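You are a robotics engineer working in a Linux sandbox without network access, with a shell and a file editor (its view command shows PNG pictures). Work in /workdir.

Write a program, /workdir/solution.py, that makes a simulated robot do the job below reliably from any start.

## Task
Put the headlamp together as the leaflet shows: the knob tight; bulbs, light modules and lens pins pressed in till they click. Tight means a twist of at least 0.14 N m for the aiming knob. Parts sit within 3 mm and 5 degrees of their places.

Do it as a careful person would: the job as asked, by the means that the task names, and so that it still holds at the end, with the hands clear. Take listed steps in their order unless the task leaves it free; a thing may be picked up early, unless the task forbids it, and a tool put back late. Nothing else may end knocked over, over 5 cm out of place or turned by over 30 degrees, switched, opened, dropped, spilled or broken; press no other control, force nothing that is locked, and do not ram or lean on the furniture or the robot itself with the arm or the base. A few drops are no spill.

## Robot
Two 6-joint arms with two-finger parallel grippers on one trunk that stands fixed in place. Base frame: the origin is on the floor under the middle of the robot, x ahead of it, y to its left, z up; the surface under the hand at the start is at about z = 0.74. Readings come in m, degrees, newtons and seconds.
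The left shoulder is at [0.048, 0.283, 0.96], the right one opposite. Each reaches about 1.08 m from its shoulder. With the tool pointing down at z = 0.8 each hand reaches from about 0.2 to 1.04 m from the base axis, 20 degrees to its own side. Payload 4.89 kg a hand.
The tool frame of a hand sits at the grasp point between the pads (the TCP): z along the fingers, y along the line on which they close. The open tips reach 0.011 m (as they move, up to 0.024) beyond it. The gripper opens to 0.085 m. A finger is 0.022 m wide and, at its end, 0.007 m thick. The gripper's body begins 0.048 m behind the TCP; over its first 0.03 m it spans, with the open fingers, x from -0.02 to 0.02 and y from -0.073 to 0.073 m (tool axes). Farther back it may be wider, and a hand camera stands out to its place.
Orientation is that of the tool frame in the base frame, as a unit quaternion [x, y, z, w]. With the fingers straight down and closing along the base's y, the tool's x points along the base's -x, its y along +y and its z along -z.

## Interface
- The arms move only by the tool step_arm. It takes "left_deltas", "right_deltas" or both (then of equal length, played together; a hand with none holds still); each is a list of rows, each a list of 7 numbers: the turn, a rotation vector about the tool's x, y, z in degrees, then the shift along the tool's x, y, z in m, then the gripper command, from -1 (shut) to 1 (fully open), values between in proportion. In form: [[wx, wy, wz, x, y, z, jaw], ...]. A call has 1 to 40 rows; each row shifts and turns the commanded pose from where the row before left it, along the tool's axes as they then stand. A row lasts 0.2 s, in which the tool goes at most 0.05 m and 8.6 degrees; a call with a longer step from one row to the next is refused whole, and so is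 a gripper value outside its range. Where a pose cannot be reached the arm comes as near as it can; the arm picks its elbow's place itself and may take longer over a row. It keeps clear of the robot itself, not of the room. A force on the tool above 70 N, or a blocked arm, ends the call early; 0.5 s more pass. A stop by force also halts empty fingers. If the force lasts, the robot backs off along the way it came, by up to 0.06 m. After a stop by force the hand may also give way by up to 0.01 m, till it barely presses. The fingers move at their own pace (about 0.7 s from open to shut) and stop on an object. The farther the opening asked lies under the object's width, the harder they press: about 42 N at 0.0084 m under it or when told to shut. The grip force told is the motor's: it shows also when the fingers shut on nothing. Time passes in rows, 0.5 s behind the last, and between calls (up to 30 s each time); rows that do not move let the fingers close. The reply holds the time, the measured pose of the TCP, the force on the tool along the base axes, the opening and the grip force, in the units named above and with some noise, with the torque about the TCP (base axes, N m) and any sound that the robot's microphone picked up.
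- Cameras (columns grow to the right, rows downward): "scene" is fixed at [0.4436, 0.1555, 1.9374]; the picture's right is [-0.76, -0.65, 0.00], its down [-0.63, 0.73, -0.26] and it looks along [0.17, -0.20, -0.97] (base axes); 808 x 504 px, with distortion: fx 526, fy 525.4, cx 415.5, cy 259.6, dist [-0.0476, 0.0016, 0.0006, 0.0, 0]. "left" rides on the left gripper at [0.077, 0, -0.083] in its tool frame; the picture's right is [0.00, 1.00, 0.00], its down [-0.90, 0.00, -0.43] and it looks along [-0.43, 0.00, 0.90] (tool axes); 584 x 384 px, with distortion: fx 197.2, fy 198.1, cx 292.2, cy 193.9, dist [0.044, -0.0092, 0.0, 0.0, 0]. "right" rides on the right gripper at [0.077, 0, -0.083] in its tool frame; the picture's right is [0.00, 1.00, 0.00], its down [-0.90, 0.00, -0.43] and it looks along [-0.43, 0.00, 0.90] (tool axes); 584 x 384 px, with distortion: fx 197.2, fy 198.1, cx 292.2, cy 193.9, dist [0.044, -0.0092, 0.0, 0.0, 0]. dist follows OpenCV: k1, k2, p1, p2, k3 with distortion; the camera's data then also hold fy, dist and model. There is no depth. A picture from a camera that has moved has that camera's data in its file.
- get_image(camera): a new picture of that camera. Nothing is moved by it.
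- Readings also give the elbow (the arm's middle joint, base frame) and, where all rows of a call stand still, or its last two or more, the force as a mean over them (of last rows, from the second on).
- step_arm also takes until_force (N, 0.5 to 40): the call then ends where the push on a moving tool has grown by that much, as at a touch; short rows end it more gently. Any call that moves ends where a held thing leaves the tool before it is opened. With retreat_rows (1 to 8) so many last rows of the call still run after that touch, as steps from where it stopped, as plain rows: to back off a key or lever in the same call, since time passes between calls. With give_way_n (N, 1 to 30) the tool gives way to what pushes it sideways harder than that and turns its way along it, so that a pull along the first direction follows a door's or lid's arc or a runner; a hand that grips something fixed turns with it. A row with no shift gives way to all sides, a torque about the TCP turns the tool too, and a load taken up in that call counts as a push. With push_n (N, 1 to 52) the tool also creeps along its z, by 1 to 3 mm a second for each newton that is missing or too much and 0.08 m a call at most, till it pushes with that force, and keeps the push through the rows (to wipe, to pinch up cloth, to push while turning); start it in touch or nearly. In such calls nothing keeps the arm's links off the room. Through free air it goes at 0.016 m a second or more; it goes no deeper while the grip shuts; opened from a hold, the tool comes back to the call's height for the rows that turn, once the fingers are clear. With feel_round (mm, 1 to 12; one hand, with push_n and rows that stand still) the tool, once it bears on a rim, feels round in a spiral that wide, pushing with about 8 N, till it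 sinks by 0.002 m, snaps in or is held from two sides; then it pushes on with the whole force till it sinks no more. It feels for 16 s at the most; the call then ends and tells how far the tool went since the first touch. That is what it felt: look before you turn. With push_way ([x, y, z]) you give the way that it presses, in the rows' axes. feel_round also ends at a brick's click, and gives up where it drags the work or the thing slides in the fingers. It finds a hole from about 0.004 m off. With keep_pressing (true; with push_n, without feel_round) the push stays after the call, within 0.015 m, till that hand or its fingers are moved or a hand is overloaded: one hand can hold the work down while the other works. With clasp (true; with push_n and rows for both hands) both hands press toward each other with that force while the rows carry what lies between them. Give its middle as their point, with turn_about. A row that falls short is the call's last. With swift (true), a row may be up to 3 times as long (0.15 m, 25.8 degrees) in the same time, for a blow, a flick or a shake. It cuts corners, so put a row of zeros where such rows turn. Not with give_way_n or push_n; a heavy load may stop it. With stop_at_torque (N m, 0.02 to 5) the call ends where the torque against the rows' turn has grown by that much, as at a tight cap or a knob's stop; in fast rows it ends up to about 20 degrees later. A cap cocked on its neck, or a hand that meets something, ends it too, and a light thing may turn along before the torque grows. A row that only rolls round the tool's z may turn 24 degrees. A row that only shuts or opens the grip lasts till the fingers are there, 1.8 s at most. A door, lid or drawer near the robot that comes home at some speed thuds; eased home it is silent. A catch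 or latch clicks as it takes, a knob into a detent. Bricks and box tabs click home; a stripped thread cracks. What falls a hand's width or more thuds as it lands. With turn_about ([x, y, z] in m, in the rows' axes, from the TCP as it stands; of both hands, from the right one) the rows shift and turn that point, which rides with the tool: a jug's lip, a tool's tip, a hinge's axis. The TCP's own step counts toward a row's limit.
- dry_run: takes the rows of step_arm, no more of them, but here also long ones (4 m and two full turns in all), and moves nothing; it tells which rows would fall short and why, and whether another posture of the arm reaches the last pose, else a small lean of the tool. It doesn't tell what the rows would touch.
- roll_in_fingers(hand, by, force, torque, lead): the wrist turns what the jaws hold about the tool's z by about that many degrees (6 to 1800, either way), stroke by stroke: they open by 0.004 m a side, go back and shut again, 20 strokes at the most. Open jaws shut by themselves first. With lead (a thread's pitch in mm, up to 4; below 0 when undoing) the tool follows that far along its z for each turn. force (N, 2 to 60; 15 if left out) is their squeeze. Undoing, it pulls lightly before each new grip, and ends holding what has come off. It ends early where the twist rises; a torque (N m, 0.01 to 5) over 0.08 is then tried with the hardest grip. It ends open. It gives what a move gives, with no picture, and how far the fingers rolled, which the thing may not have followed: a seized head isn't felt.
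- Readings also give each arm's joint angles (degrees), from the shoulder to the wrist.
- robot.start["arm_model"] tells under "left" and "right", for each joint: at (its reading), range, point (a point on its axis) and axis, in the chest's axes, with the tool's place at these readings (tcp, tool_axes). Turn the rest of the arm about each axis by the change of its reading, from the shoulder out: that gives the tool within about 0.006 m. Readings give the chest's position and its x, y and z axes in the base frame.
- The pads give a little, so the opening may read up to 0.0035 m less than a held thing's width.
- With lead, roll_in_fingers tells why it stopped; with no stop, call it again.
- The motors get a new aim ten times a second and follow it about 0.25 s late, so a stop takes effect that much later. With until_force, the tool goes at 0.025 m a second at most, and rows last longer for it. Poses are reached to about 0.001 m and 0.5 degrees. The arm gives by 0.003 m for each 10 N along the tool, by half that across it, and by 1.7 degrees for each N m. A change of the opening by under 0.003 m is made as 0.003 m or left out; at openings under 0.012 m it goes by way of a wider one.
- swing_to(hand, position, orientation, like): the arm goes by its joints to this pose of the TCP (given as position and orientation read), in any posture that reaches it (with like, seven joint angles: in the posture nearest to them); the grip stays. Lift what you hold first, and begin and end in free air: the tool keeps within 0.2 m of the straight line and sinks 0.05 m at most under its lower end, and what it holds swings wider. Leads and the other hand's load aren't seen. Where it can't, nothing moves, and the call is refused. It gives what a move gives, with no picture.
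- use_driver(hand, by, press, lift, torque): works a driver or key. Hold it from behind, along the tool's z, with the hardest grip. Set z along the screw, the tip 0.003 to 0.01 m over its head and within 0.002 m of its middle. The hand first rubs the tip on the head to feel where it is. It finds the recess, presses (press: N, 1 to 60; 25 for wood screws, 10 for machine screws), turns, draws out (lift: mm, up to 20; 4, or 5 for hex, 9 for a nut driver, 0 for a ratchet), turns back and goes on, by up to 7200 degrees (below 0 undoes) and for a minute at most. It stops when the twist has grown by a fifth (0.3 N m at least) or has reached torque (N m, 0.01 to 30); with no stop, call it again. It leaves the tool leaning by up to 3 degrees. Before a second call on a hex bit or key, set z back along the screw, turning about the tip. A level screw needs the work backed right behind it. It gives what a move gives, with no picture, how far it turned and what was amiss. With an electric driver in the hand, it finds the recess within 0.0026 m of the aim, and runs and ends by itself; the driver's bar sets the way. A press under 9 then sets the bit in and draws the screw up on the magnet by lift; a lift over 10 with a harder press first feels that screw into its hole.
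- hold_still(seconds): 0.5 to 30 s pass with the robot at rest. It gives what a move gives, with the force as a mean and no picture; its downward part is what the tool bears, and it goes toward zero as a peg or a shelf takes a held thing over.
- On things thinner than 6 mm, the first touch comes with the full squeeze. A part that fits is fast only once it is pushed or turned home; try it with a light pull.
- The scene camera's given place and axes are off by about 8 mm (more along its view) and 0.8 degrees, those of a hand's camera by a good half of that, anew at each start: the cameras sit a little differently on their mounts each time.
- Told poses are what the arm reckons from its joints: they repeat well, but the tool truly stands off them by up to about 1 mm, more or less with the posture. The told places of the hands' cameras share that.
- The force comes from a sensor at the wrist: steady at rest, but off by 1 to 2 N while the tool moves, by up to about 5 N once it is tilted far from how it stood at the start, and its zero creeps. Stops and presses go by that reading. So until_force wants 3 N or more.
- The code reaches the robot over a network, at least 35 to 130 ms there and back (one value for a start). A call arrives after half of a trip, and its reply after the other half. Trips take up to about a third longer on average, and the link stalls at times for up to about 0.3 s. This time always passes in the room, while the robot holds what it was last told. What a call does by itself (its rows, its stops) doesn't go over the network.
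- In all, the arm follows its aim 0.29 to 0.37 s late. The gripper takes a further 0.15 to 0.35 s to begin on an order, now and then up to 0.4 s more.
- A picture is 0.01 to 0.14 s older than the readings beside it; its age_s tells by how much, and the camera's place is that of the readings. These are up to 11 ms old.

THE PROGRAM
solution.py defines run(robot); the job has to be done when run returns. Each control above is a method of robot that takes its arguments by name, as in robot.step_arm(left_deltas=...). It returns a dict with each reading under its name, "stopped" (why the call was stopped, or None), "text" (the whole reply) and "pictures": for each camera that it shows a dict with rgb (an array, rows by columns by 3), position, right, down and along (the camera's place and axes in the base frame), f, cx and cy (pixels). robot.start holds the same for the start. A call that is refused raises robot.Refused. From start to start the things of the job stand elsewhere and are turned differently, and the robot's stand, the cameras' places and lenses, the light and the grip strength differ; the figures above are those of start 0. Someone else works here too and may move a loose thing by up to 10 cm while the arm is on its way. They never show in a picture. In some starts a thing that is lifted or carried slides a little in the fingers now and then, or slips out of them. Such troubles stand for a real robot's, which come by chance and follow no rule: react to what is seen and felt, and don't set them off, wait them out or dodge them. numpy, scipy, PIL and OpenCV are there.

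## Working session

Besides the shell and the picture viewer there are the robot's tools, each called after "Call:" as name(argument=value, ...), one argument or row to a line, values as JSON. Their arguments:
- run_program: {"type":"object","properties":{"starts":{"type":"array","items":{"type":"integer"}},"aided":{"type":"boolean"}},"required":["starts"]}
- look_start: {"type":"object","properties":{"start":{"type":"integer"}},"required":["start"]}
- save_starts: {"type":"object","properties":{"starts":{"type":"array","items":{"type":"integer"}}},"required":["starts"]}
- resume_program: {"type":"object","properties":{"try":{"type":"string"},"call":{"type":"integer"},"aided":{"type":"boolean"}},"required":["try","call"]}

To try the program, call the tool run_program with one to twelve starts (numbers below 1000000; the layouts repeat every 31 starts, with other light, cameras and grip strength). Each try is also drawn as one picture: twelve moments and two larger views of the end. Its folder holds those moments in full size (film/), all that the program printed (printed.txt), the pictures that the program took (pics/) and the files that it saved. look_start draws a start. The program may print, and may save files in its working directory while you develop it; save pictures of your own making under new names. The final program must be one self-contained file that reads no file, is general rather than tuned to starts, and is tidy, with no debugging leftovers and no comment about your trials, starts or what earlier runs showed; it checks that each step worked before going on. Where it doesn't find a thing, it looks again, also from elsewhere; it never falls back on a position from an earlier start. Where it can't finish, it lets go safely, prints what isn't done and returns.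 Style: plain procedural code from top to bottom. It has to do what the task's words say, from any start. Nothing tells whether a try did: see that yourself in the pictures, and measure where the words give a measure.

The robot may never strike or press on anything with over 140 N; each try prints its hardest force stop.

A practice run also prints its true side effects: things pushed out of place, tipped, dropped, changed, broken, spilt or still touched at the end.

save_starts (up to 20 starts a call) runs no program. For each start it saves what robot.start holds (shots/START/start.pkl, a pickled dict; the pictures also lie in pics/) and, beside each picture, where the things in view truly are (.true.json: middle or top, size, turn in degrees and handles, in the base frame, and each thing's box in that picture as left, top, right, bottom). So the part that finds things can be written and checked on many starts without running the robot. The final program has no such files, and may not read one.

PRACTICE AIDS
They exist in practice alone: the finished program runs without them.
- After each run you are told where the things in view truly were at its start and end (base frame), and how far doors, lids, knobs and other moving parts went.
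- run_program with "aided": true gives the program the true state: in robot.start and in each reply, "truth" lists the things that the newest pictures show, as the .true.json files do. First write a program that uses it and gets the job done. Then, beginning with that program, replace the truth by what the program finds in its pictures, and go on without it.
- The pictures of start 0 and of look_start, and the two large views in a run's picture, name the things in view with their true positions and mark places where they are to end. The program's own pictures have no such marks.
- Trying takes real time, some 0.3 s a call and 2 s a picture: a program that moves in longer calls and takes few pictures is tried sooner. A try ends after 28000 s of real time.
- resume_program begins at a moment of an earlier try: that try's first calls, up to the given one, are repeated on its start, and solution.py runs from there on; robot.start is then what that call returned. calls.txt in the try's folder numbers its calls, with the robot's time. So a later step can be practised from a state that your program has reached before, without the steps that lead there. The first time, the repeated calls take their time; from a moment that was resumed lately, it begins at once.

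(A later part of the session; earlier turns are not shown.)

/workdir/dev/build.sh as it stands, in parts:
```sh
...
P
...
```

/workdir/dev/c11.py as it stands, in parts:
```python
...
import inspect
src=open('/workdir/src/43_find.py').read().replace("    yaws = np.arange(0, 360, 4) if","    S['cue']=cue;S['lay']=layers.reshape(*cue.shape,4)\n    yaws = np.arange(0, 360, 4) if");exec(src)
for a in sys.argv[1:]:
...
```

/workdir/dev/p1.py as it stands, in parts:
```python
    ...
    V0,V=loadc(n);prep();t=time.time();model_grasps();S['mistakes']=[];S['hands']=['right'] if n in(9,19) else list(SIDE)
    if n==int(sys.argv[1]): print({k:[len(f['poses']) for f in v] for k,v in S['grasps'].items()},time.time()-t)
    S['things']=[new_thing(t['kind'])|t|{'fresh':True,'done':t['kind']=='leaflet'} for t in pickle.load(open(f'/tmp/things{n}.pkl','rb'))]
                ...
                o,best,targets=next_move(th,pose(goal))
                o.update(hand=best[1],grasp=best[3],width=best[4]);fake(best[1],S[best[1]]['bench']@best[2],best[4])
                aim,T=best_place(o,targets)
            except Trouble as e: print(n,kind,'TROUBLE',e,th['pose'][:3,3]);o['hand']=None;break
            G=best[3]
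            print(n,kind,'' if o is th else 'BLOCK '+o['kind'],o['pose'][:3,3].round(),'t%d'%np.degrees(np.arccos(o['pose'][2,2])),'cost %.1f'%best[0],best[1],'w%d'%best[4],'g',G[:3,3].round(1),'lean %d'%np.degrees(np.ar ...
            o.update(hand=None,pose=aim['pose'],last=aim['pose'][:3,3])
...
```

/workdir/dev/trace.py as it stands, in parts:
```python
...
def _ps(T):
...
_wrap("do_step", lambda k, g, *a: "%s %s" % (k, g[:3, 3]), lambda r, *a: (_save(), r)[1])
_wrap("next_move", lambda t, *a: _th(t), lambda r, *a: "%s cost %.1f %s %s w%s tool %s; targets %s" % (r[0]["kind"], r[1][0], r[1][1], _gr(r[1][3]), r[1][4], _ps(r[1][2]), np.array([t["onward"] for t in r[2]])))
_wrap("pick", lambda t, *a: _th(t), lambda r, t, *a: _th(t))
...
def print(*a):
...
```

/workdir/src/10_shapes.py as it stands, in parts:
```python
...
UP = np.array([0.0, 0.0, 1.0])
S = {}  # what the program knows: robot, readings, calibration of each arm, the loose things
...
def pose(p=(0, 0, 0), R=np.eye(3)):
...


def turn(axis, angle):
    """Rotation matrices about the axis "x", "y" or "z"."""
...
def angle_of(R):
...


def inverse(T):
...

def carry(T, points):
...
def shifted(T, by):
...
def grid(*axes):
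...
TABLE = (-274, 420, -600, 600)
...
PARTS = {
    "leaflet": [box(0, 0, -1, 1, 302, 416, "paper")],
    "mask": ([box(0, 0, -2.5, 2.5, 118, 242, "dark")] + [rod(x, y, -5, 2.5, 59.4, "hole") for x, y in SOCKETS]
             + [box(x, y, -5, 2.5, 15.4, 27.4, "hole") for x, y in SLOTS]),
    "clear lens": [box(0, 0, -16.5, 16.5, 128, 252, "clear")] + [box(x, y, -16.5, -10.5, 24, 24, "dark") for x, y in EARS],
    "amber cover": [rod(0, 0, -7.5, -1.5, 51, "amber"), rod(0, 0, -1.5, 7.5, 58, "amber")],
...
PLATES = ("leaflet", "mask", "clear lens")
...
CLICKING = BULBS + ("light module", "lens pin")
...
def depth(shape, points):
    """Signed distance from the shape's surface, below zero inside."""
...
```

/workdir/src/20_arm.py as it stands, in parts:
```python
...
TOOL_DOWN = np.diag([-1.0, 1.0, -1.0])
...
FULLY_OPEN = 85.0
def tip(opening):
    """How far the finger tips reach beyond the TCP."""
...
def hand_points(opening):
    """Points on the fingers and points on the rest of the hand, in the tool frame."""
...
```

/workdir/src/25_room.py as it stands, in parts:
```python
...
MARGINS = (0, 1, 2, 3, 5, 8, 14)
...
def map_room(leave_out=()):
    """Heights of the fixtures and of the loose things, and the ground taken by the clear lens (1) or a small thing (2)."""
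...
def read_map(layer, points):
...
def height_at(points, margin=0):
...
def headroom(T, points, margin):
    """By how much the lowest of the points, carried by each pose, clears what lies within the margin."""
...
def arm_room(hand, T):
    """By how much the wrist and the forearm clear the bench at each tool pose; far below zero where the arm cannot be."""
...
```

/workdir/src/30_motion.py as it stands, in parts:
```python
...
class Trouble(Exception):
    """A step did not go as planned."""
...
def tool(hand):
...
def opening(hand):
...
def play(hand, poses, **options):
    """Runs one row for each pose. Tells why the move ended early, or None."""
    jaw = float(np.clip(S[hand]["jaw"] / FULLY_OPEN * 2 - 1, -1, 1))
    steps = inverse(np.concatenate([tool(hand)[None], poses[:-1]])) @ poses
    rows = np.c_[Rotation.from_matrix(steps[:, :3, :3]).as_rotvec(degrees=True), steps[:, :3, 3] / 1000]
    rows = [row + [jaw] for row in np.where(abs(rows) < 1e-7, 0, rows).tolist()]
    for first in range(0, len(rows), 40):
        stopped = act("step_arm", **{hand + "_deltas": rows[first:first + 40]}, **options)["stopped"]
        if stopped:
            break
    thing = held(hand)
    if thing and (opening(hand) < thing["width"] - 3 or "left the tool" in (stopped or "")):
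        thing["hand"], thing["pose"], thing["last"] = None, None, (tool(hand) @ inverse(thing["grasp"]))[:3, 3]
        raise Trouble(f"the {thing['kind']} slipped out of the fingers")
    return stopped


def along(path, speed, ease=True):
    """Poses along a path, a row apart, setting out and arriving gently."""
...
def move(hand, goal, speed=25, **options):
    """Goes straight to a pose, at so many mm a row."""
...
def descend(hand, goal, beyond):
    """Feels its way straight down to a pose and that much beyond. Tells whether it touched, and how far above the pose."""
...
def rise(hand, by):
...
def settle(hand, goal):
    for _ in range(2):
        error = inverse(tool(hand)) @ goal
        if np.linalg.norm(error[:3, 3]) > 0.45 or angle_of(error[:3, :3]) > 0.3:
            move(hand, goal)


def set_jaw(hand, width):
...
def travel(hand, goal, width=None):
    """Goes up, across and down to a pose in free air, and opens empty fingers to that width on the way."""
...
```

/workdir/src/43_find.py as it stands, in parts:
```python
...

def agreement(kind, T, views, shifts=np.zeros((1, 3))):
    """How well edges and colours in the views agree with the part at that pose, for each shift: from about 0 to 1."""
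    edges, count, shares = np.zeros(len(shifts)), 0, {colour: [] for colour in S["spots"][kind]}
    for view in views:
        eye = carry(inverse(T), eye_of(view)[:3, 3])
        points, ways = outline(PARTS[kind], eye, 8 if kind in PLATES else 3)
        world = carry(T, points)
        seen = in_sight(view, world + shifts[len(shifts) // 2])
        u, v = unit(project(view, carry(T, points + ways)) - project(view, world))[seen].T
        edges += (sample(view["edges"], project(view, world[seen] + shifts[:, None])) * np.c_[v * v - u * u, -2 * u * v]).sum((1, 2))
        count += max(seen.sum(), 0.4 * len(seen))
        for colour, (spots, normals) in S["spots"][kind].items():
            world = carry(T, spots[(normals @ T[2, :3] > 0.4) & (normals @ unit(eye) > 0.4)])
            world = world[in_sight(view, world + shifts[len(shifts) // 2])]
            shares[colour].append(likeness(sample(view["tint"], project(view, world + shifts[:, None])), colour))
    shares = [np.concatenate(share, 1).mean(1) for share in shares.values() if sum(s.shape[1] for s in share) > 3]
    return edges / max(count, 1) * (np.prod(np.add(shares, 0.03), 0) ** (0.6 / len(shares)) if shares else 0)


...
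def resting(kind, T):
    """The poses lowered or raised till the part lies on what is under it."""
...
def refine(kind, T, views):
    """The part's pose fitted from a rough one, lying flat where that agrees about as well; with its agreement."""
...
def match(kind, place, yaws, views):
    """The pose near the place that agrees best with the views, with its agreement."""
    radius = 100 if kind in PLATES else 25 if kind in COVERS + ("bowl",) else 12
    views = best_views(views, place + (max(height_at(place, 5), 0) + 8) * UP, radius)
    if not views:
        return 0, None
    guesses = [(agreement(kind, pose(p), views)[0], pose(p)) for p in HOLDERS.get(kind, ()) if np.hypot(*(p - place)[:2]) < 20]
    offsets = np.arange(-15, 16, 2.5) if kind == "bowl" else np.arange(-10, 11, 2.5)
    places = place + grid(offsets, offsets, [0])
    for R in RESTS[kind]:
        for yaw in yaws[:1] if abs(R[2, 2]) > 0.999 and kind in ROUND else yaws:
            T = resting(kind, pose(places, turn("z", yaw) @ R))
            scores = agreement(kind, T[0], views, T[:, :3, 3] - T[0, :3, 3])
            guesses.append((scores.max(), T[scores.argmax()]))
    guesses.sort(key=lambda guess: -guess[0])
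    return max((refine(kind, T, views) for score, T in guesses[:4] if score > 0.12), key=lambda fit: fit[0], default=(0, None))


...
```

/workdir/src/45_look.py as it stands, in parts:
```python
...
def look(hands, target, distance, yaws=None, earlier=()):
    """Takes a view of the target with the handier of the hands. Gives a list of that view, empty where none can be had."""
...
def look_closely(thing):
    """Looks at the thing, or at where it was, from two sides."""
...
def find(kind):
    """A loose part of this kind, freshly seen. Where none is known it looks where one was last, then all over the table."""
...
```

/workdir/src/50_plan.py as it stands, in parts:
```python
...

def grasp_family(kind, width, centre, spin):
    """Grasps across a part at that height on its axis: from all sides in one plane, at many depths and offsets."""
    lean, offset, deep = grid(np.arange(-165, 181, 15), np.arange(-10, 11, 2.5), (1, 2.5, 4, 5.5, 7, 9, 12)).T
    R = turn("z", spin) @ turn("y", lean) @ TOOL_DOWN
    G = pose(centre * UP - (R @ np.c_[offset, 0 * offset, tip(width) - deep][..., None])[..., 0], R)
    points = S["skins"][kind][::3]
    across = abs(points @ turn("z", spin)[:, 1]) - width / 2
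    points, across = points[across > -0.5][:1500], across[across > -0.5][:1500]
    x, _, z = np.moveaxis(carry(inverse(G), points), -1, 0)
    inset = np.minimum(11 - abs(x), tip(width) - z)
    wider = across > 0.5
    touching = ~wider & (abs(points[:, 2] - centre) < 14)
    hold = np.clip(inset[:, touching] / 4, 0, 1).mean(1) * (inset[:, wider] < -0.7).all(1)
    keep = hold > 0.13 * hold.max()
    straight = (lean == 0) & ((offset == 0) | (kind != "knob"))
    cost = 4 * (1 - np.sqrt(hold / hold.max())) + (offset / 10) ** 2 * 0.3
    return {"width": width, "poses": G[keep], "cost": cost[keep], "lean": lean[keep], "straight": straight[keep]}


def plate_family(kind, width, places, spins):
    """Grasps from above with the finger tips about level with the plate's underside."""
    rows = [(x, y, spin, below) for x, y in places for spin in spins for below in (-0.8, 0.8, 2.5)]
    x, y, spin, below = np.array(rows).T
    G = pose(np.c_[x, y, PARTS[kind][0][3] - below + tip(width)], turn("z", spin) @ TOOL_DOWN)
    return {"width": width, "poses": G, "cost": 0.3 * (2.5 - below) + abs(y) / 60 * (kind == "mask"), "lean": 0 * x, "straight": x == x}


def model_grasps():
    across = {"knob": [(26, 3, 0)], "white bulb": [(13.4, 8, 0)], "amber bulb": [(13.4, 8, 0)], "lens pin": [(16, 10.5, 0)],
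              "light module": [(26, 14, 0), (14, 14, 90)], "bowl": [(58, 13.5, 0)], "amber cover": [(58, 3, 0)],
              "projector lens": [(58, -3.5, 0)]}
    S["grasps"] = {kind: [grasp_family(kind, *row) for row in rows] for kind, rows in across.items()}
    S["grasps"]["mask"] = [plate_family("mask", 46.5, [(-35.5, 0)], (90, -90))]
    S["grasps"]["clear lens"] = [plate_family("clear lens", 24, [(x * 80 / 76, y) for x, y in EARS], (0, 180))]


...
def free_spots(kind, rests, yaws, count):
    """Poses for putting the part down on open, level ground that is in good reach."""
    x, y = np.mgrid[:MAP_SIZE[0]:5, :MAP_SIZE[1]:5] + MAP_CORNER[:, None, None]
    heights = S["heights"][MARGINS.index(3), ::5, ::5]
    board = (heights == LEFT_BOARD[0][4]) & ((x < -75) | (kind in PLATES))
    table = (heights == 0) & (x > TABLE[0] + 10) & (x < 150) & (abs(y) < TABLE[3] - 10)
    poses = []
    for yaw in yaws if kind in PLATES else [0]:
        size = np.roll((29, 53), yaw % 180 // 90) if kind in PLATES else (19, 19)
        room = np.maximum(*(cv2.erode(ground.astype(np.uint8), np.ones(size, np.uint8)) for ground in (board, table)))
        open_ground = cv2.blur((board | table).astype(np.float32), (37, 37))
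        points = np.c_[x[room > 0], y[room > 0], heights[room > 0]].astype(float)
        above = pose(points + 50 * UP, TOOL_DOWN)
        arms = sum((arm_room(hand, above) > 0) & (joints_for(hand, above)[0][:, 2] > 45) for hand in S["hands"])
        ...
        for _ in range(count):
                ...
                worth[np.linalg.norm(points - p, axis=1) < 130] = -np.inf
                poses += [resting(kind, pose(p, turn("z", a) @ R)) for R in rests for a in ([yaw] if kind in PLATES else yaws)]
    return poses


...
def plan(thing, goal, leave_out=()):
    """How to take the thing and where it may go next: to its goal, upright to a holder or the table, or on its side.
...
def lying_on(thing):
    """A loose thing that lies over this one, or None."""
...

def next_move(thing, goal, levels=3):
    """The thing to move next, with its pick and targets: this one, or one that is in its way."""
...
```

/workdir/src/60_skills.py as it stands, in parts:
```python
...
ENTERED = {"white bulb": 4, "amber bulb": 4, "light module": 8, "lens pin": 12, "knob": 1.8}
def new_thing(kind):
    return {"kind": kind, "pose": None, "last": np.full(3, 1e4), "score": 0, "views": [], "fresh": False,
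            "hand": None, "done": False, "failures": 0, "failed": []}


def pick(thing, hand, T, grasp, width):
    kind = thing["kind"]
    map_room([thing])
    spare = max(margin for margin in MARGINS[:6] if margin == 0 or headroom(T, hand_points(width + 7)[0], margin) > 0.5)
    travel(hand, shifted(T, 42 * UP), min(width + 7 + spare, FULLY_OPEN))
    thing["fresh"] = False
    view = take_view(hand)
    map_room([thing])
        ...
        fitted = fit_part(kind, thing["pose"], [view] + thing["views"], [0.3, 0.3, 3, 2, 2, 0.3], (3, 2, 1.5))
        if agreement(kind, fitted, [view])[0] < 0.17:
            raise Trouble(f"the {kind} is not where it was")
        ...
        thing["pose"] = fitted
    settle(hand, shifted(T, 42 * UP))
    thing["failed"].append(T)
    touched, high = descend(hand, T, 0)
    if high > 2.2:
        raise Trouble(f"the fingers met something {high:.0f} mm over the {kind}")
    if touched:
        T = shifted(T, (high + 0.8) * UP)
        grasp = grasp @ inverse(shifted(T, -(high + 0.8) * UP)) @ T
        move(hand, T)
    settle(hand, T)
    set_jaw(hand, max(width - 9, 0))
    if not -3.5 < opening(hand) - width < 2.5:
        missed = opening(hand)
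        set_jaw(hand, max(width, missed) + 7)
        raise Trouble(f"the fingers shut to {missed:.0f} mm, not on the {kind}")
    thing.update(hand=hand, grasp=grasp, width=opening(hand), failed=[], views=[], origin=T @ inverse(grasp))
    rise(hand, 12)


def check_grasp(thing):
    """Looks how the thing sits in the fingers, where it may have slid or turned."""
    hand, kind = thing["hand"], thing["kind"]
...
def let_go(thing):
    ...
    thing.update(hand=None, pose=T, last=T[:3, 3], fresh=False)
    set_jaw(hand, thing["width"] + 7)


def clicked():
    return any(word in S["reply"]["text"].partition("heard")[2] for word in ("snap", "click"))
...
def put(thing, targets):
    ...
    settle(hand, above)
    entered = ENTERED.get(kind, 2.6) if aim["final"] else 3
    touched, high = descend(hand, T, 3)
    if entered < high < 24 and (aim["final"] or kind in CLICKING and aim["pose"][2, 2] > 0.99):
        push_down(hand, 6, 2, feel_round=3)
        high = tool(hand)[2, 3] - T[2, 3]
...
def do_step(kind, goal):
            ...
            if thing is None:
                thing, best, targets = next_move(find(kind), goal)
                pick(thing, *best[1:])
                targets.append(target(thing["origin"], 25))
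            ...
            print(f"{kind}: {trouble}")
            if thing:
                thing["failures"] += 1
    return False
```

View /workdir/view/a.png

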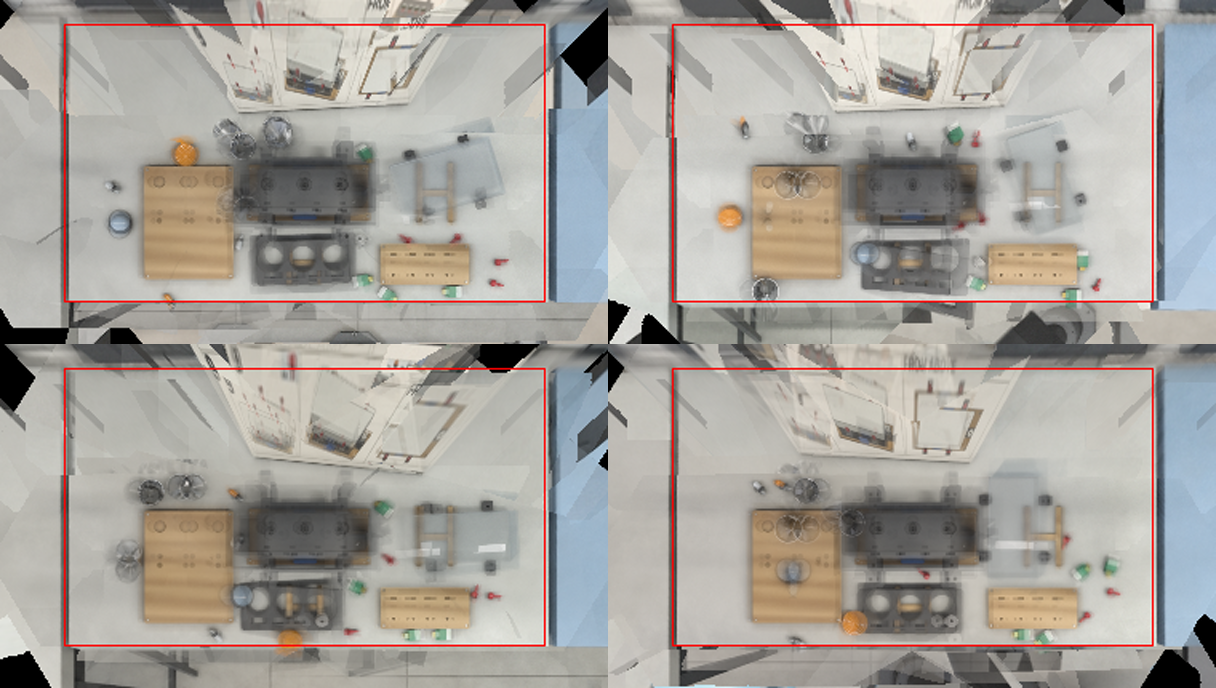

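```bash
cd /workdir; python3 - <<'EOF'
p='/workdir/src/50_plan.py';s=open(p).read()
a=s.index('def grasp_family');b=s.index('def plate_family')
s=s[:a]+'''def grasp_family(kind, width, centre, axes, price=0):
    """Grasps that shut along the axes' y at that height on the part: from all sides, at many depths and offsets."""
    lean, offset, deep = grid(np.arange(-165, 181, 15), np.arange(-10, 11, 2.5), (1, 2.5, 4, 5.5, 7, 9, 12)).T
    R = axes @ turn("y", lean) @ TOOL_DOWN
    G = pose(centre * UP - (R @ np.c_[offset, 0 * offset, tip(width) - deep][..., None])[..., 0], R)
    points = S["skins"][kind][::3] - centre * UP
    points = points[abs(points @ axes[:, 1]) > width / 2 - 1][:2500]
    across = points @ axes[:, 1]
    x, _, z = np.moveaxis(carry(inverse(G), points + centre * UP), -1, 0)
    inset = np.minimum(11 - abs(x), tip(width) - z)
    wider = abs(across) > width / 2 + 0.5
    touching = ~wider & (abs(points @ axes[:, 2]) < 14)
    hold = np.minimum(*(np.clip(inset[:, touching & (across * side > 0)] / 4, 0, 1).mean(1) for side in (1, -1)))
    hold *= (inset[:, wider] < -0.7).all(1)
    keep = hold > 0.13 * hold.max()
    straight = (lean == 0) & ((offset == 0) | (kind != "knob")) & (price == 0)
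    cost = price + 4 * (1 - np.sqrt(hold / hold.max())) + (offset / 10) ** 2 * 0.3
    return {"width": width, "poses": G[keep], "cost": cost[keep], "lean": lean[keep], "straight": straight[keep]}


'''+s[b:]
a=s.index('    across = {"knob"');b=s.index('    S["grasps"] = {kind')
s=s[:a]+'''    flat, edgewise, lengthwise = np.eye(3), turn("z", 90), turn("x", 90)
    bulbs = [(13.4, 8, flat), (18, -5, flat, 0.8), (12, -14, flat, 1.5), (39.7, 0, lengthwise, 3)]
    across = {"white bulb": bulbs, "amber bulb": bulbs,
              "light module": [(26, 14, flat), (14, 14, edgewise), (26, -2, flat, 0.5), (12, -19, flat, 2), (48, 0, lengthwise, 1.5)],
              "lens pin": [(16, 10.5, flat), (6, -5, flat, 2), (31, 0, lengthwise, 2)],
              "knob": [(26, 3, flat), (20, 0, lengthwise, 1)], "bowl": [(58, 13.5, flat)],
              "amber cover": [(58, 3, flat)], "projector lens": [(58, -3.5, flat)]}
'''+s[b:]
open(p,'w').write(s)

p='/workdir/src/43_find.py';s=open(p).read()
s=s.replace('''def agreement(kind, T, views, shifts=np.zeros((1, 3))):
    """How well edges and colours in the views agree with the part at that pose, for each shift: from about 0 to 1."""''','''def agreement(kind, T, views, shifts=np.zeros((1, 3)), colours=0.6):
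    """How well edges and, with that weight, colours agree with the part at that pose, for each shift: from about 0 to 1."""''')
s=s.replace("** (0.6 / len(shares)) if shares else 0)","** (colours / len(shares)) if shares else colours == 0)")
s=s.replace('''    return max((refine(kind, T, views) for score, T in guesses[:4] if score > 0.12), key=lambda fit: fit[0], default=(0, None))
''','''    score, T = max((refine(kind, T, views) for score, T in guesses[:4] if score > 0.12), key=lambda fit: fit[0], default=(0, None))
    if score and kind in CLICKING:
        # A long straight edge would agree just as well farther along.
        score -= max(agreement(kind, T, views, np.outer([-45, 0, 45], T[:3, 2] * [1, 1, 0]))[::2].min(), 0) * (abs(T[2, 2]) < 0.5)
    return (score, T) if score > 0 and abs(T[1, 3]) < TABLE[3] - 22 and T[0, 3] < TABLE[1] - 60 else (0, None)
''')
open(p,'w').write(s)
p='/workdir/src/60_skills.py';s=open(p).read()
s=s.replace("if agreement(kind, fitted, [view])[0] < 0.17:","if agreement(kind, fitted, [view], colours=0.1)[0] < 0.22:")
open(p,'w').write(s)
p='/workdir/src/30_motion.py';s=open(p).read()
s=s.replace('''    for _ in range(2):
        error = inverse(tool(hand)) @ goal
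        if np.linalg.norm(error[:3, 3]) > 0.45 or angle_of(error[:3, :3]) > 0.3:
            move(hand, goal)
''','''    """Takes out what is left of the way to a pose; of the last millimetre only a part, since the joints stick and then jump."""
    for _ in range(3):
        error = inverse(tool(hand)) @ goal
        far = np.linalg.norm(error[:3, 3])
        if far > 0.5 or angle_of(error[:3, :3]) > 0.45:
            move(hand, shifted(goal, (tool(hand) - goal)[:3, 3] * 0.4 * (far < 1.5)))
''')
open(p,'w').write(s)
p='/workdir/dev/p1.py';s=open(p).read()
s=s.replace("            print(n,kind,'' if","            (best[0]>9 or o is not th) and print(n,kind,'' if").replace("th['pose'][:3,3]);o['hand']=None","th['pose'][:3,3].round(),th['pose'][:3,2].round(2));th['hand']=None")
open(p,'w').write(s)
EOF
(python3 dev/p1.py 0 2 3 4 9 10 > /tmp/o1 2>&1 &  python3 dev/p1.py 12 16 19 22 28 30 > /tmp/o2 2>&1; wait); cat /tmp/o1 /tmp/o2 | cut -c1-200
```

```text
{'white bulb': [482, 1496, 275, 1512], 'amber bulb': [482, 1496, 275, 1512], 'light module': [1500, 1512, 1500, 213, 1500], 'lens pin': [1492, 486, 1481], 'knob': [1487, 1249], 'bowl': [1512], 'amber 
0 knob  [-122. -142.   10.] t179 cost 9.6 right w26 g [-12.7   0.  -16.8] lean 135 pick tilt 44 -> [-170.  225.   31.] 13.0s
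0 white bulb  [-126.  164.    8.] t91 cost 12.9 left w39 g [-2.8 19.9 -0. ] lean 90 pick tilt 1 -> [-170.  225.   27.] 7.0s
0 light module  [  95. -152.    8.] t90 cost 9.8 right w26 g [-18.5   0.   14. ] lean 90 pick tilt 0 -> [-170.  225.   25.] 2.0s
0 light module  [-246. -368.    6.] t91 cost 12.4 right w48 g [-17.4  -5.    0. ] lean 90 pick tilt 5 -> [-170.  225.   25.] 2.0s
0 light module  [-255. -209.    7.] t90 cost 11.3 right w12 g [-20.5  -0.  -26.5] lean 90 pick tilt 0 -> [-170.  225.   25.] 2.1s
0 lens pin  [-116. -250.    7.] t88 cost 12.9 right w6 g [ 20.4  -0.  -15. ] lean 90 pick tilt 1 -> [-170.  130.    8.] 9.3s
2 white bulb  [-90. 161.   8.] t90 cost 10.0 right w18 g [-19.5  -0.   -4.9] lean 75 pick tilt 15 -> [-110. -495.    9.] 5.2s
2 light module  [ -41. -524.    8.] t92 cost 9.0 right w26 g [-20.   0.  14.] lean 90 pick tilt 2 -> [ -80. -495.    7.] 1.8s
2 lens pin  [-254. -339.    8.] t88 cost 11.5 left w6 g [-18.9  -0.   -7.5] lean 90 pick tilt 1 -> [-170.  260.   26.] 9.4s
3 amber bulb  [-46. 157.   8.] t94 cost 13.4 left w13 g [-24.1   0.    2.8] lean 119 pick tilt 27 -> [-170.  225.   27.] 6.6s
3 light module  [ -53. -144.   15.] t90 cost 11.1 right w26 g [14.9  0.  34.2] lean 59 pick tilt 30 -> [-158. -220.   30.] 2.0s
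3 amber cover TROUBLE the mask cannot be taken where it lies [-156.  -74.    7.] [ 0.06 -0.04  1.  ]
3 lens pin  [-93.  -4.   7.] t79 cost 14.8 right w31 g [-2.7 24.6 -0. ] lean 90 pick tilt 50 -> [-170.  -95.    8.] 9.3s
4 white bulb  [ 59. 132.  16.] t96 cost 11.4 left w12 g [ 17.9  -0.  -26.5] lean 105 pick tilt 21 -> [-170.  230.   27.] 7.1s
4 white bulb  [-239.  294.    8.] t89 cost 10.0 left w18 g [-18.9  -0.   -7.5] lean 90 pick tilt 0 -> [-170.  230.   27.] 7.0s
4 amber bulb  [ -6. 135.  16.] t94 cost 14.7 left w39 g [23.5  4.  -0. ] lean 90 pick tilt 15 -> [-170.  230.   27.] 6.8s
4 light module  [ -30. -165.   14.] t108 cost 9.6 right w26 g [-21.5   0.   14. ] lean 90 pick tilt 18 -> [ -35. -230.    7.] 2.1s
4 light module  [ 104. -137.    8.] t91 cost 9.1 right w26 g [-18.5   0.   11.5] lean 90 pick tilt 1 -> [ -35. -230.    7.] 2.1s
4 light module  [ -85. -425.    7.] t90 cost 9.7 right w26 g [-20.   -0.   -4.5] lean 90 pick tilt 0 -> [  55. -210.    7.] 2.1s
4 lens pin  [ -94. -163.    8.] t88 cost 9.3 left w16 g [-20.4   0.   10.5] lean 90 pick tilt 1 -> [-170.  -95.    8.] 9.5s
4 lens pin  [ -84. -345.    7.] t86 cost 10.3 right w16 g [-20.4   0.    3. ] lean 90 pick tilt 3 -> [-170.  -95.    8.] 8.9s
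9 light module  [ 138. -102.    6.] t91 cost 9.9 right w26 g [-20.   0.  14.] lean 90 pick tilt 1 -> [  55. -495.    7.] 1.2s
9 light module  [-226. -161.    8.] t90 cost 11.5 right w26 g [-20.8  -0.    3.6] lean 75 pick tilt 15 -> [  55. -495.    7.] 1.1s
9 light module  [-171. -424.    7.] t89 cost 12.1 right w48 g [-15.9  -5.    0. ] lean 90 pick tilt 0 -> [  55. -495.    7.] 1.1s
9 lens pin  [ -87. -114.    8.] t89 cost 14.8 right w31 g [16. 16. -0.] lean 90 pick tilt 25 -> [-170.  260.   26.] 4.4s
9 lens pin  [-229. -460.    7.] t85 cost 10.2 right w16 g [-18.9   0.   13. ] lean 90 pick tilt 4 -> [-170.  130.    8.] 4.6s
9 lens pin  [ -59. -171.    8.] t92 cost 11.5 right w16 g [20.9  0.  15.3] lean 105 pick tilt 12 -> [-170.  130.    8.] 4.4s
9 lens pin  [ 129. -157.    9.] t91 cost 9.3 right w16 g [18.9  0.  10.5] lean 90 pick tilt 1 -> [-170.  130.    8.] 4.7s
10 light module  [ 101. -140.    7.] t91 cost 9.8 left w26 g [21.5  0.  11.5] lean 90 pick tilt 1 -> [-170.  225.   25.] 2.0s
10 lens pin  [-118. -360.    9.] t90 cost 11.9 right w16 g [23.4  0.  20.5] lean 90 pick tilt 10 -> [-170.  -95.    8.] 9.1s
{'white bulb': [482, 1496, 275, 1512], 'amber bulb': [482, 1496, 275, 1512], 'light module': [1500, 1512, 1500, 213, 1500], 'lens pin': [1492, 486, 1481], 'knob': [1487, 1249], 'bowl': [1512], 'amber 
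12 white bulb  [ 193. -581.    9.] t96 cost 10.4 right w13 g [-22.5   0.    7.1] lean 105 pick tilt 12 -> [-170.  250.   27.] 6.4s
12 white bulb  [-121.  411.    8.] t95 cost 12.9 left w39 g [12.4 15.8 -0. ] lean 90 pick tilt 5 -> [-170.  250.   27.] 6.1s
12 light module  [ -79. -136.   13.] t93 cost 11.6 right w12 g [-20.5  -0.  -26.5] lean 90 pick tilt 20 -> [ -60. -210.    7.] 2.0s
12 light module  [-114. -303.    7.] t90 cost 11.4 left w48 g [-15.9   2.5  -0. ] lean 90 pick tilt 0 -> [-170.  250.   25.] 1.8s
12 lens pin TROUBLE the lens pin cannot be taken where it lies [-156. -220.   34.] [ 0.11  0.09 -0.99]
12 lens pin  [-251. -264.    8.] t91 cost 10.4 right w6 g [18.9 -0.  -7.5] lean 90 pick tilt 1 -> [-165.  -95.    8.] 9.3s
16 white bulb  [-232.  267.    8.] t94 cost 12.9 left w39 g [ 5.  20.2 -0. ] lean 90 pick tilt 11 -> [-170.  225.   27.] 6.0s
16 light module TROUBLE the mask cannot be taken where it lies [ -95. -108.    7.] [ 0.61  0.79 -0.05]
16 light module  [  98. -140.    7.] t90 cost 9.9 left w26 g [18.5 -0.  -2. ] lean 90 pick tilt 0 -> [-170.  450.    7.] 1.9s
16 lens pin  [-113. -400.    8.] t89 cost 11.4 left w31 g [-18.1  -0.    0. ] lean 90 pick tilt 0 -> [-170.  -95.    8.] 9.2s
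16 lens pin  [-119. -214.    9.] t89 cost 12.2 left w31 g [ 11.9 -15.6   0. ] lean 90 pick tilt 0 -> [-170.  -95.    8.] 8.9s
16 lens pin  [-122. -263.    8.] t91 cost 13.4 right w31 g [ -0.4 -20.7   0. ] lean 90 pick tilt 1 -> [-170.  -95.    8.] 8.8s
19 light module  [ 151. -111.    8.] t89 cost 9.4 right w26 g [18.5  0.  14. ] lean 90 pick tilt 1 -> [-170.  225.   25.] 1.1s
19 light module  [-195. -506.    8.] t91 cost 10.3 right w26 g [20.8  0.   8.4] lean 105 pick tilt 13 -> [-170.  225.   25.] 1.1s
19 lens pin  [ -56. -263.    8.] t86 cost 12.9 right w6 g [ 20.4  -0.  -15. ] lean 90 pick tilt 3 -> [-170.  260.   26.] 4.4s
19 lens pin  [-244. -321.    8.] t88 cost 10.4 right w16 g [20.4  0.   7.6] lean 105 pick tilt 16 -> [-170.  260.   26.] 4.8s
22 knob TROUBLE the knob cannot be taken where it lies [ 169. -140.   31.] [ 0.5   0.86 -0.07]
22 white bulb TROUBLE the white bulb cannot be taken where it lies [-11. 165.   8.] [-0.9   0.42 -0.08]
22 amber bulb  [103. 173.   9.] t90 cost 10.9 left w13 g [-20.5   0.   10.5] lean 90 pick tilt 10 -> [-170.  280.   27.] 5.9s
22 light module  [-244. -270.    8.] t91 cost 11.7 left w48 g [-15.9  -5.    0. ] lean 90 pick tilt 3 -> [-170.  280.   25.] 1.7s
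22 light module  [-244. -344.    7.] t92 cost 11.5 left w48 g [-17.7  -7.3   0. ] lean 90 pick tilt 10 -> [-170. -140.    7.] 1.9s
22 lens pin TROUBLE the lens pin cannot be taken where it lies [ -54. -205.    8.] [-0.56 -0.83  0.01]
22 lens pin TROUBLE the lens pin cannot be taken where it lies [-138. -426.    8.] [-0.94  0.34  0.03]
28 white bulb  [ 22. 160.   7.] t92 cost 12.9 left w12 g [-22.8  -0.  -12.4] lean 59 pick tilt 33 -> [-170.  240.   27.] 6.0s
28 light module  [-259. -372.    7.] t91 cost 11.6 right w12 g [-20.5  -0.  -26.5] lean 90 pick tilt 2 -> [-170.  240.   25.] 2.0s
28 light module  [-133. -542.    6.] t91 cost 10.2 right w26 g [-21.5   0.   14. ] lean 90 pick tilt 2 -> [-170.  240.   25.] 2.0s
28 light module  [-113. -307.    7.] t89 cost 11.7 right w48 g [-15.9  -7.5   0. ] lean 90 pick tilt 0 -> [-170.  240.   25.] 1.9s
28 lens pin  [-112. -372.    8.] t88 cost 10.9 right w6 g [20.4 -0.  -7.5] lean 90 pick tilt 1 -> [-170.  -95.    8.] 9.3s
30 white bulb  [-262.  288.    8.] t96 cost 10.5 left w18 g [18.9 -0.  -7.5] lean 105 pick tilt 8 -> [-170.  225.   27.] 5.7s
30 light module  [-253. -328.    8.] t90 cost 11.9 left w48 g [-17.8 -12.5   0. ] lean 90 pick tilt 14 -> [-170.  225.   25.] 1.8s
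30 light module  [-243. -274.    8.] t89 cost 10.6 right w48 g [-15.9  -5.    0. ] lean 90 pick tilt 0 -> [   0. -475.    7.] 1.8s
30 lens pin TROUBLE the lens pin cannot be taken where it lies [ -14. -381.    7.] [ 0.92 -0.39  0.02]
30 lens pin  [-88. -24.   8.] t91 cost 14.4 left w31 g [10.7 21.3 -0. ] lean 90 pick tilt 15 -> [-170.  -95.    8.] 7.8s
```

```bash
cd /workdir; python3 - <<'EOF'
p='/workdir/src/50_plan.py';s=open(p).read()
s=s.replace('''poses += [resting(kind, pose(p, turn("z", a) @ R)) for R in rests for a in ([yaw] if kind in PLATES else yaws)]
    return poses
''','''poses += [resting(kind, pose(p, turn("z", a) @ R)) for R in rests for a in ([yaw] if kind in PLATES else yaws)]
    return [shifted(T, 2.5 * UP * (kind in PLATES)) for T in poses]
''')
a=s.index('def next_move')
s=s[:a]+'''def plan_drag(thing):
    """How to draw a small thing into the open under the shut finger tips: the hand, the tool's pose on it, and the shift."""
    map_room([thing])
    points = carry(thing["pose"], S["skins"][thing["kind"]])
    top, bottom = points[points[:, 2] > points[:, 2].max() - 0.7].mean(0), points[:, 2].min()
    hull = carry(thing["pose"], S["hulls"][thing["kind"]] * 0.85)
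    yaw, lean, x, y = grid(np.arange(0, 360, 15), (0, -20, 20), (-6, 0, 6), (-4, 0, 4)).T
    R = turn("z", yaw) @ TOOL_DOWN @ turn("y", lean)
    tools = pose(top - (R @ np.c_[np.where(lean, -11 * np.sign(lean), x), y, 0 * x + tip(0)][..., None])[..., 0], R)
    blocked = (S["heights"][0] > bottom + 4) | (S["heights"][0] < 0)
    clearance = cv2.distanceTransform(1 - blocked.astype(np.uint8), cv2.DIST_L2, 3)
    best = (np.inf, None, None, None)
    for hand in S["hands"]:
        cost = np.where(arm_room(hand, tools) > 0, abs(x) / 8 + abs(y) / 4 + abs(lean) / 12, np.inf)
        for way in turn("z", np.arange(0, 360, 22.5))[:, :, 0]:
            open_way = cost.copy()
            for length in range(0, 111, 5):
                moved = hull + length * way
                if (height_at(moved) > np.maximum(moved[:, 2], height_at(hull)) + 1).any() or height_at(moved.mean(0)) < 0:
                    break
                i = np.flatnonzero(np.isfinite(open_way))
                open_way[i[headroom(shifted(tools[i], length * way), np.concatenate(hand_points(0)), 1) < 1]] = np.inf
                total = open_way.min() + length / 25 - min(read_map(clearance, moved).min(), 24) / 3
                if length >= 10 and total < best[0]:
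                    best = (total, hand, tools[open_way.argmin()], length * way)
    return best[1:]


def next_move(thing, goal, levels=3):
    """The thing to move next, with its pick and targets: this one, or one that is in its way. No targets: it is to be dragged."""
    blocker = lying_on(thing)
    if blocker is None:
        best, targets = plan(thing, goal)
        if best[0] < 15:
            return thing, best, targets
        others = [other for other in S["things"] if other is not thing and other["pose"] is not None and not other["done"]]
        gaps = [depth(PARTS[other["kind"]], carry(inverse(other["pose"]), thing["last"])) for other in others]
        for i in np.argsort(gaps)[:3]:
            if gaps[i] < 70 and plan(thing, goal, [others[i]])[0][0] < min(best[0] - 4, 18):
                blocker = others[i]
                break
        if thing["kind"] not in PLATES and thing["drags"] < 3 and (blocker is None or blocker["kind"] in PLATES):
            drag = plan_drag(thing)
            if drag[0]:
                return thing, drag, None
        if blocker is None and best[0] < np.inf:
            return thing, best, targets
    if blocker is None or not levels:
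        raise Trouble(f"the {thing['kind']} cannot be taken where it lies")
    if not blocker["fresh"]:
        look_closely(blocker)
    if blocker["pose"] is None:
        raise Trouble(f"the {blocker['kind']} is not where it was")
    return next_move(blocker, None, levels - 1)


'''
open(p,'w').write(s)

p='/workdir/src/30_motion.py';s=open(p).read()
s=s.replace('''(opening(hand) < thing["width"] - 3 or "left''','''(opening(hand) < 2 or "left''')
open(p,'w').write(s)

p='/workdir/src/60_skills.py';s=open(p).read()
s=s.replace('"failures": 0, "failed": []}','"failures": 0, "failed": [], "drags": 0}')
s=s.replace('''def pick(thing, hand, T, grasp, width):
    kind = thing["kind"]
    map_room([thing])
    spare = max(margin for margin in MARGINS[:6] if margin == 0 or headroom(T, hand_points(width + 7)[0], margin) > 0.5)
    travel(hand, shifted(T, 42 * UP), min(width + 7 + spare, FULLY_OPEN))
    thing["fresh"] = False
''','''def approach(thing, hand, T, width):
    """Goes to over a tool pose at the thing and looks whether it is still there. Gives the pose, set right by that look."""
    kind = thing["kind"]
    travel(hand, shifted(T, 42 * UP), width)
    thing["fresh"] = False
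''').replace('''    settle(hand, shifted(T, 42 * UP))
    thing["failed"].append(T)
''','''    settle(hand, shifted(T, 42 * UP))
    return T


def drag(thing, hand, T, shift):
    """Draws the thing over the table under the shut finger tips."""
    thing["drags"] += 1
    touched, high = descend(hand, approach(thing, hand, T, 0), 4)
    if touched and high < 3:
        play(hand, along(np.array([tool(hand), shifted(tool(hand), shift)]), 4), push_n=5, push_way=(-tool(hand)[2, :3]).tolist())
        thing.update(pose=None, last=thing["last"] + 0.7 * shift, failed=[])
    rise(hand, 30)


def pick(thing, hand, T, grasp, width):
    kind = thing["kind"]
    map_room([thing])
    spare = max(margin for margin in MARGINS[:6] if margin == 0 or headroom(T, hand_points(width + 7)[0], margin) > 0.5)
    T = approach(thing, hand, T, min(width + 7 + spare, FULLY_OPEN))
    thing["failed"].append(T)
''').replace("    set_jaw(hand, max(width - 9, 0))\n","    set_jaw(hand, 0)\n")
s=s.replace('''    entered = ENTERED.get(kind, 2.6) if aim["final"] else 3
    touched, high = descend(hand, T, 3)
    if entered < high < 24 and (aim["final"] or kind in CLICKING and aim["pose"][2, 2] > 0.99):
''','''    seat = aim["final"] or (kind in CLICKING and aim["pose"][2, 2] > 0.99)
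    entered = ENTERED.get(kind, 2.6) if aim["final"] else 3 if seat else 15
    touched, high = descend(hand, T, 3 if seat else 10)
    if seat and entered < high < 24:
''').replace('''    set_jaw(hand, thing["width"] + 7)


def clicked''','''    set_jaw(hand, min(opening(hand) + 7, FULLY_OPEN))


def clicked''').replace('''                thing, best, targets = next_move(find(kind), goal)
''','''                thing = find(kind)
                thing, best, targets = next_move(thing, goal)
                if targets is None:
                    drag(thing, *best)
                    continue
''').replace('''            if thing:
                thing["failures"] += 1
''','''            if thing:
                thing["failures"] += 1
            if "cannot be taken" in str(trouble) and thing["failures"] > 1:
                break
''')
open(p,'w').write(s)
p='/workdir/dev/trace.py';s=open(p).read()
s=s.replace('''lambda r, *a: "%s cost''','''lambda r, *a: "DRAG %s %s %s" % (r[1][0], _ps(r[1][1]), r[1][2]) if r[2] is None else "%s cost''')
open(p,'w').write(s)
p='/workdir/dev/p1.py';s=open(p).read()
s=s.replace("                o.update(hand=best[1]","""                if targets is None:
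                    print(n,kind,'DRAG',o['kind'],o['last'].round(),best[0],best[2].round(),'%.1fs'%(time.time()-t0));o.update(pose=shifted(o['pose'],best[2]),last=o['last']+best[2],drags=o['drags']+1);continue
                o.update(hand=best[1]""").replace("best[0]>9","best[0]>13").replace("    if n==int(sys.argv[1])","    if 0")
open(p,'w').write(s)
EOF
(python3 dev/p1.py 3 16 30 > /tmp/o1 2>&1 &  python3 dev/p1.py 22 12 > /tmp/o2 2>&1; wait); cat /tmp/o1 /tmp/o2 | cut -c1-200; bash dev/build.sh
```

```text
3 amber bulb  [-46. 157.   8.] t94 cost 13.4 left w13 g [-24.1   0.    2.8] lean 119 pick tilt 27 -> [-170.  225.   27.] 6.3s
3 amber cover TROUBLE the mask cannot be taken where it lies [-156.  -74.    7.] [ 0.06 -0.04  1.  ]
3 lens pin  [-93.  -4.   7.] t79 cost 14.8 right w31 g [-2.7 24.6 -0. ] lean 90 pick tilt 50 -> [-170.  -95.    8.] 9.1s
16 light module TROUBLE the mask cannot be taken where it lies [ -95. -108.    7.] [ 0.61  0.79 -0.05]
16 lens pin  [-122. -263.    8.] t91 cost 13.4 right w31 g [ -0.4 -20.7   0. ] lean 90 pick tilt 1 -> [-170.  -95.    8.] 8.2s
30 lens pin DRAG lens pin [ -14. -381.    7.] left [ -0. -25.   0.] 9.9s
30 lens pin  [-88. -24.   8.] t91 cost 14.4 left w31 g [10.7 21.3 -0. ] lean 90 pick tilt 15 -> [-170.  -95.    8.] 8.2s
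22 knob TROUBLE the knob cannot be taken where it lies [ 169. -140.   31.] [ 0.5   0.86 -0.07]
22 white bulb DRAG white bulb [-11. 165.   8.] left [-4. -9.  0.] 5.4s
22 white bulb  [-15. 156.   8.] t94 cost 13.1 left w12 g [ 23.5  -0.  -21.5] lean 90 pick tilt 20 -> [-170.  280.   27.] 5.2s
22 lens pin DRAG lens pin [ -54. -205.    8.] right [10.  0.  0.] 2.5s
22 lens pin DRAG lens pin [ -44. -205.    8.] right [10.  0.  0.] 2.4s
22 lens pin DRAG lens pin [ -34. -205.    8.] right [10.  0.  0.] 2.3s
22 lens pin TROUBLE the lens pin cannot be taken where it lies [ -24. -205.    8.] [-0.56 -0.83  0.01]
22 lens pin DRAG lens pin [-138. -426.    8.] right [ 32. -13.   0.] 2.3s
22 lens pin DRAG lens pin [-106. -439.    8.] right [10.  0.  0.] 2.9s
22 lens pin DRAG lens pin [ -96. -439.    8.] right [10.  0.  0.] 2.9s
22 lens pin TROUBLE the lens pin cannot be taken where it lies [ -86. -439.    8.] [-0.94  0.34  0.03]
12 lens pin DRAG lens pin [-156. -220.   34.] left [10.  0.  0.] 13.7s
12 lens pin DRAG lens pin [-146. -220.   34.] left [10.  0.  0.] 13.8s
built
```

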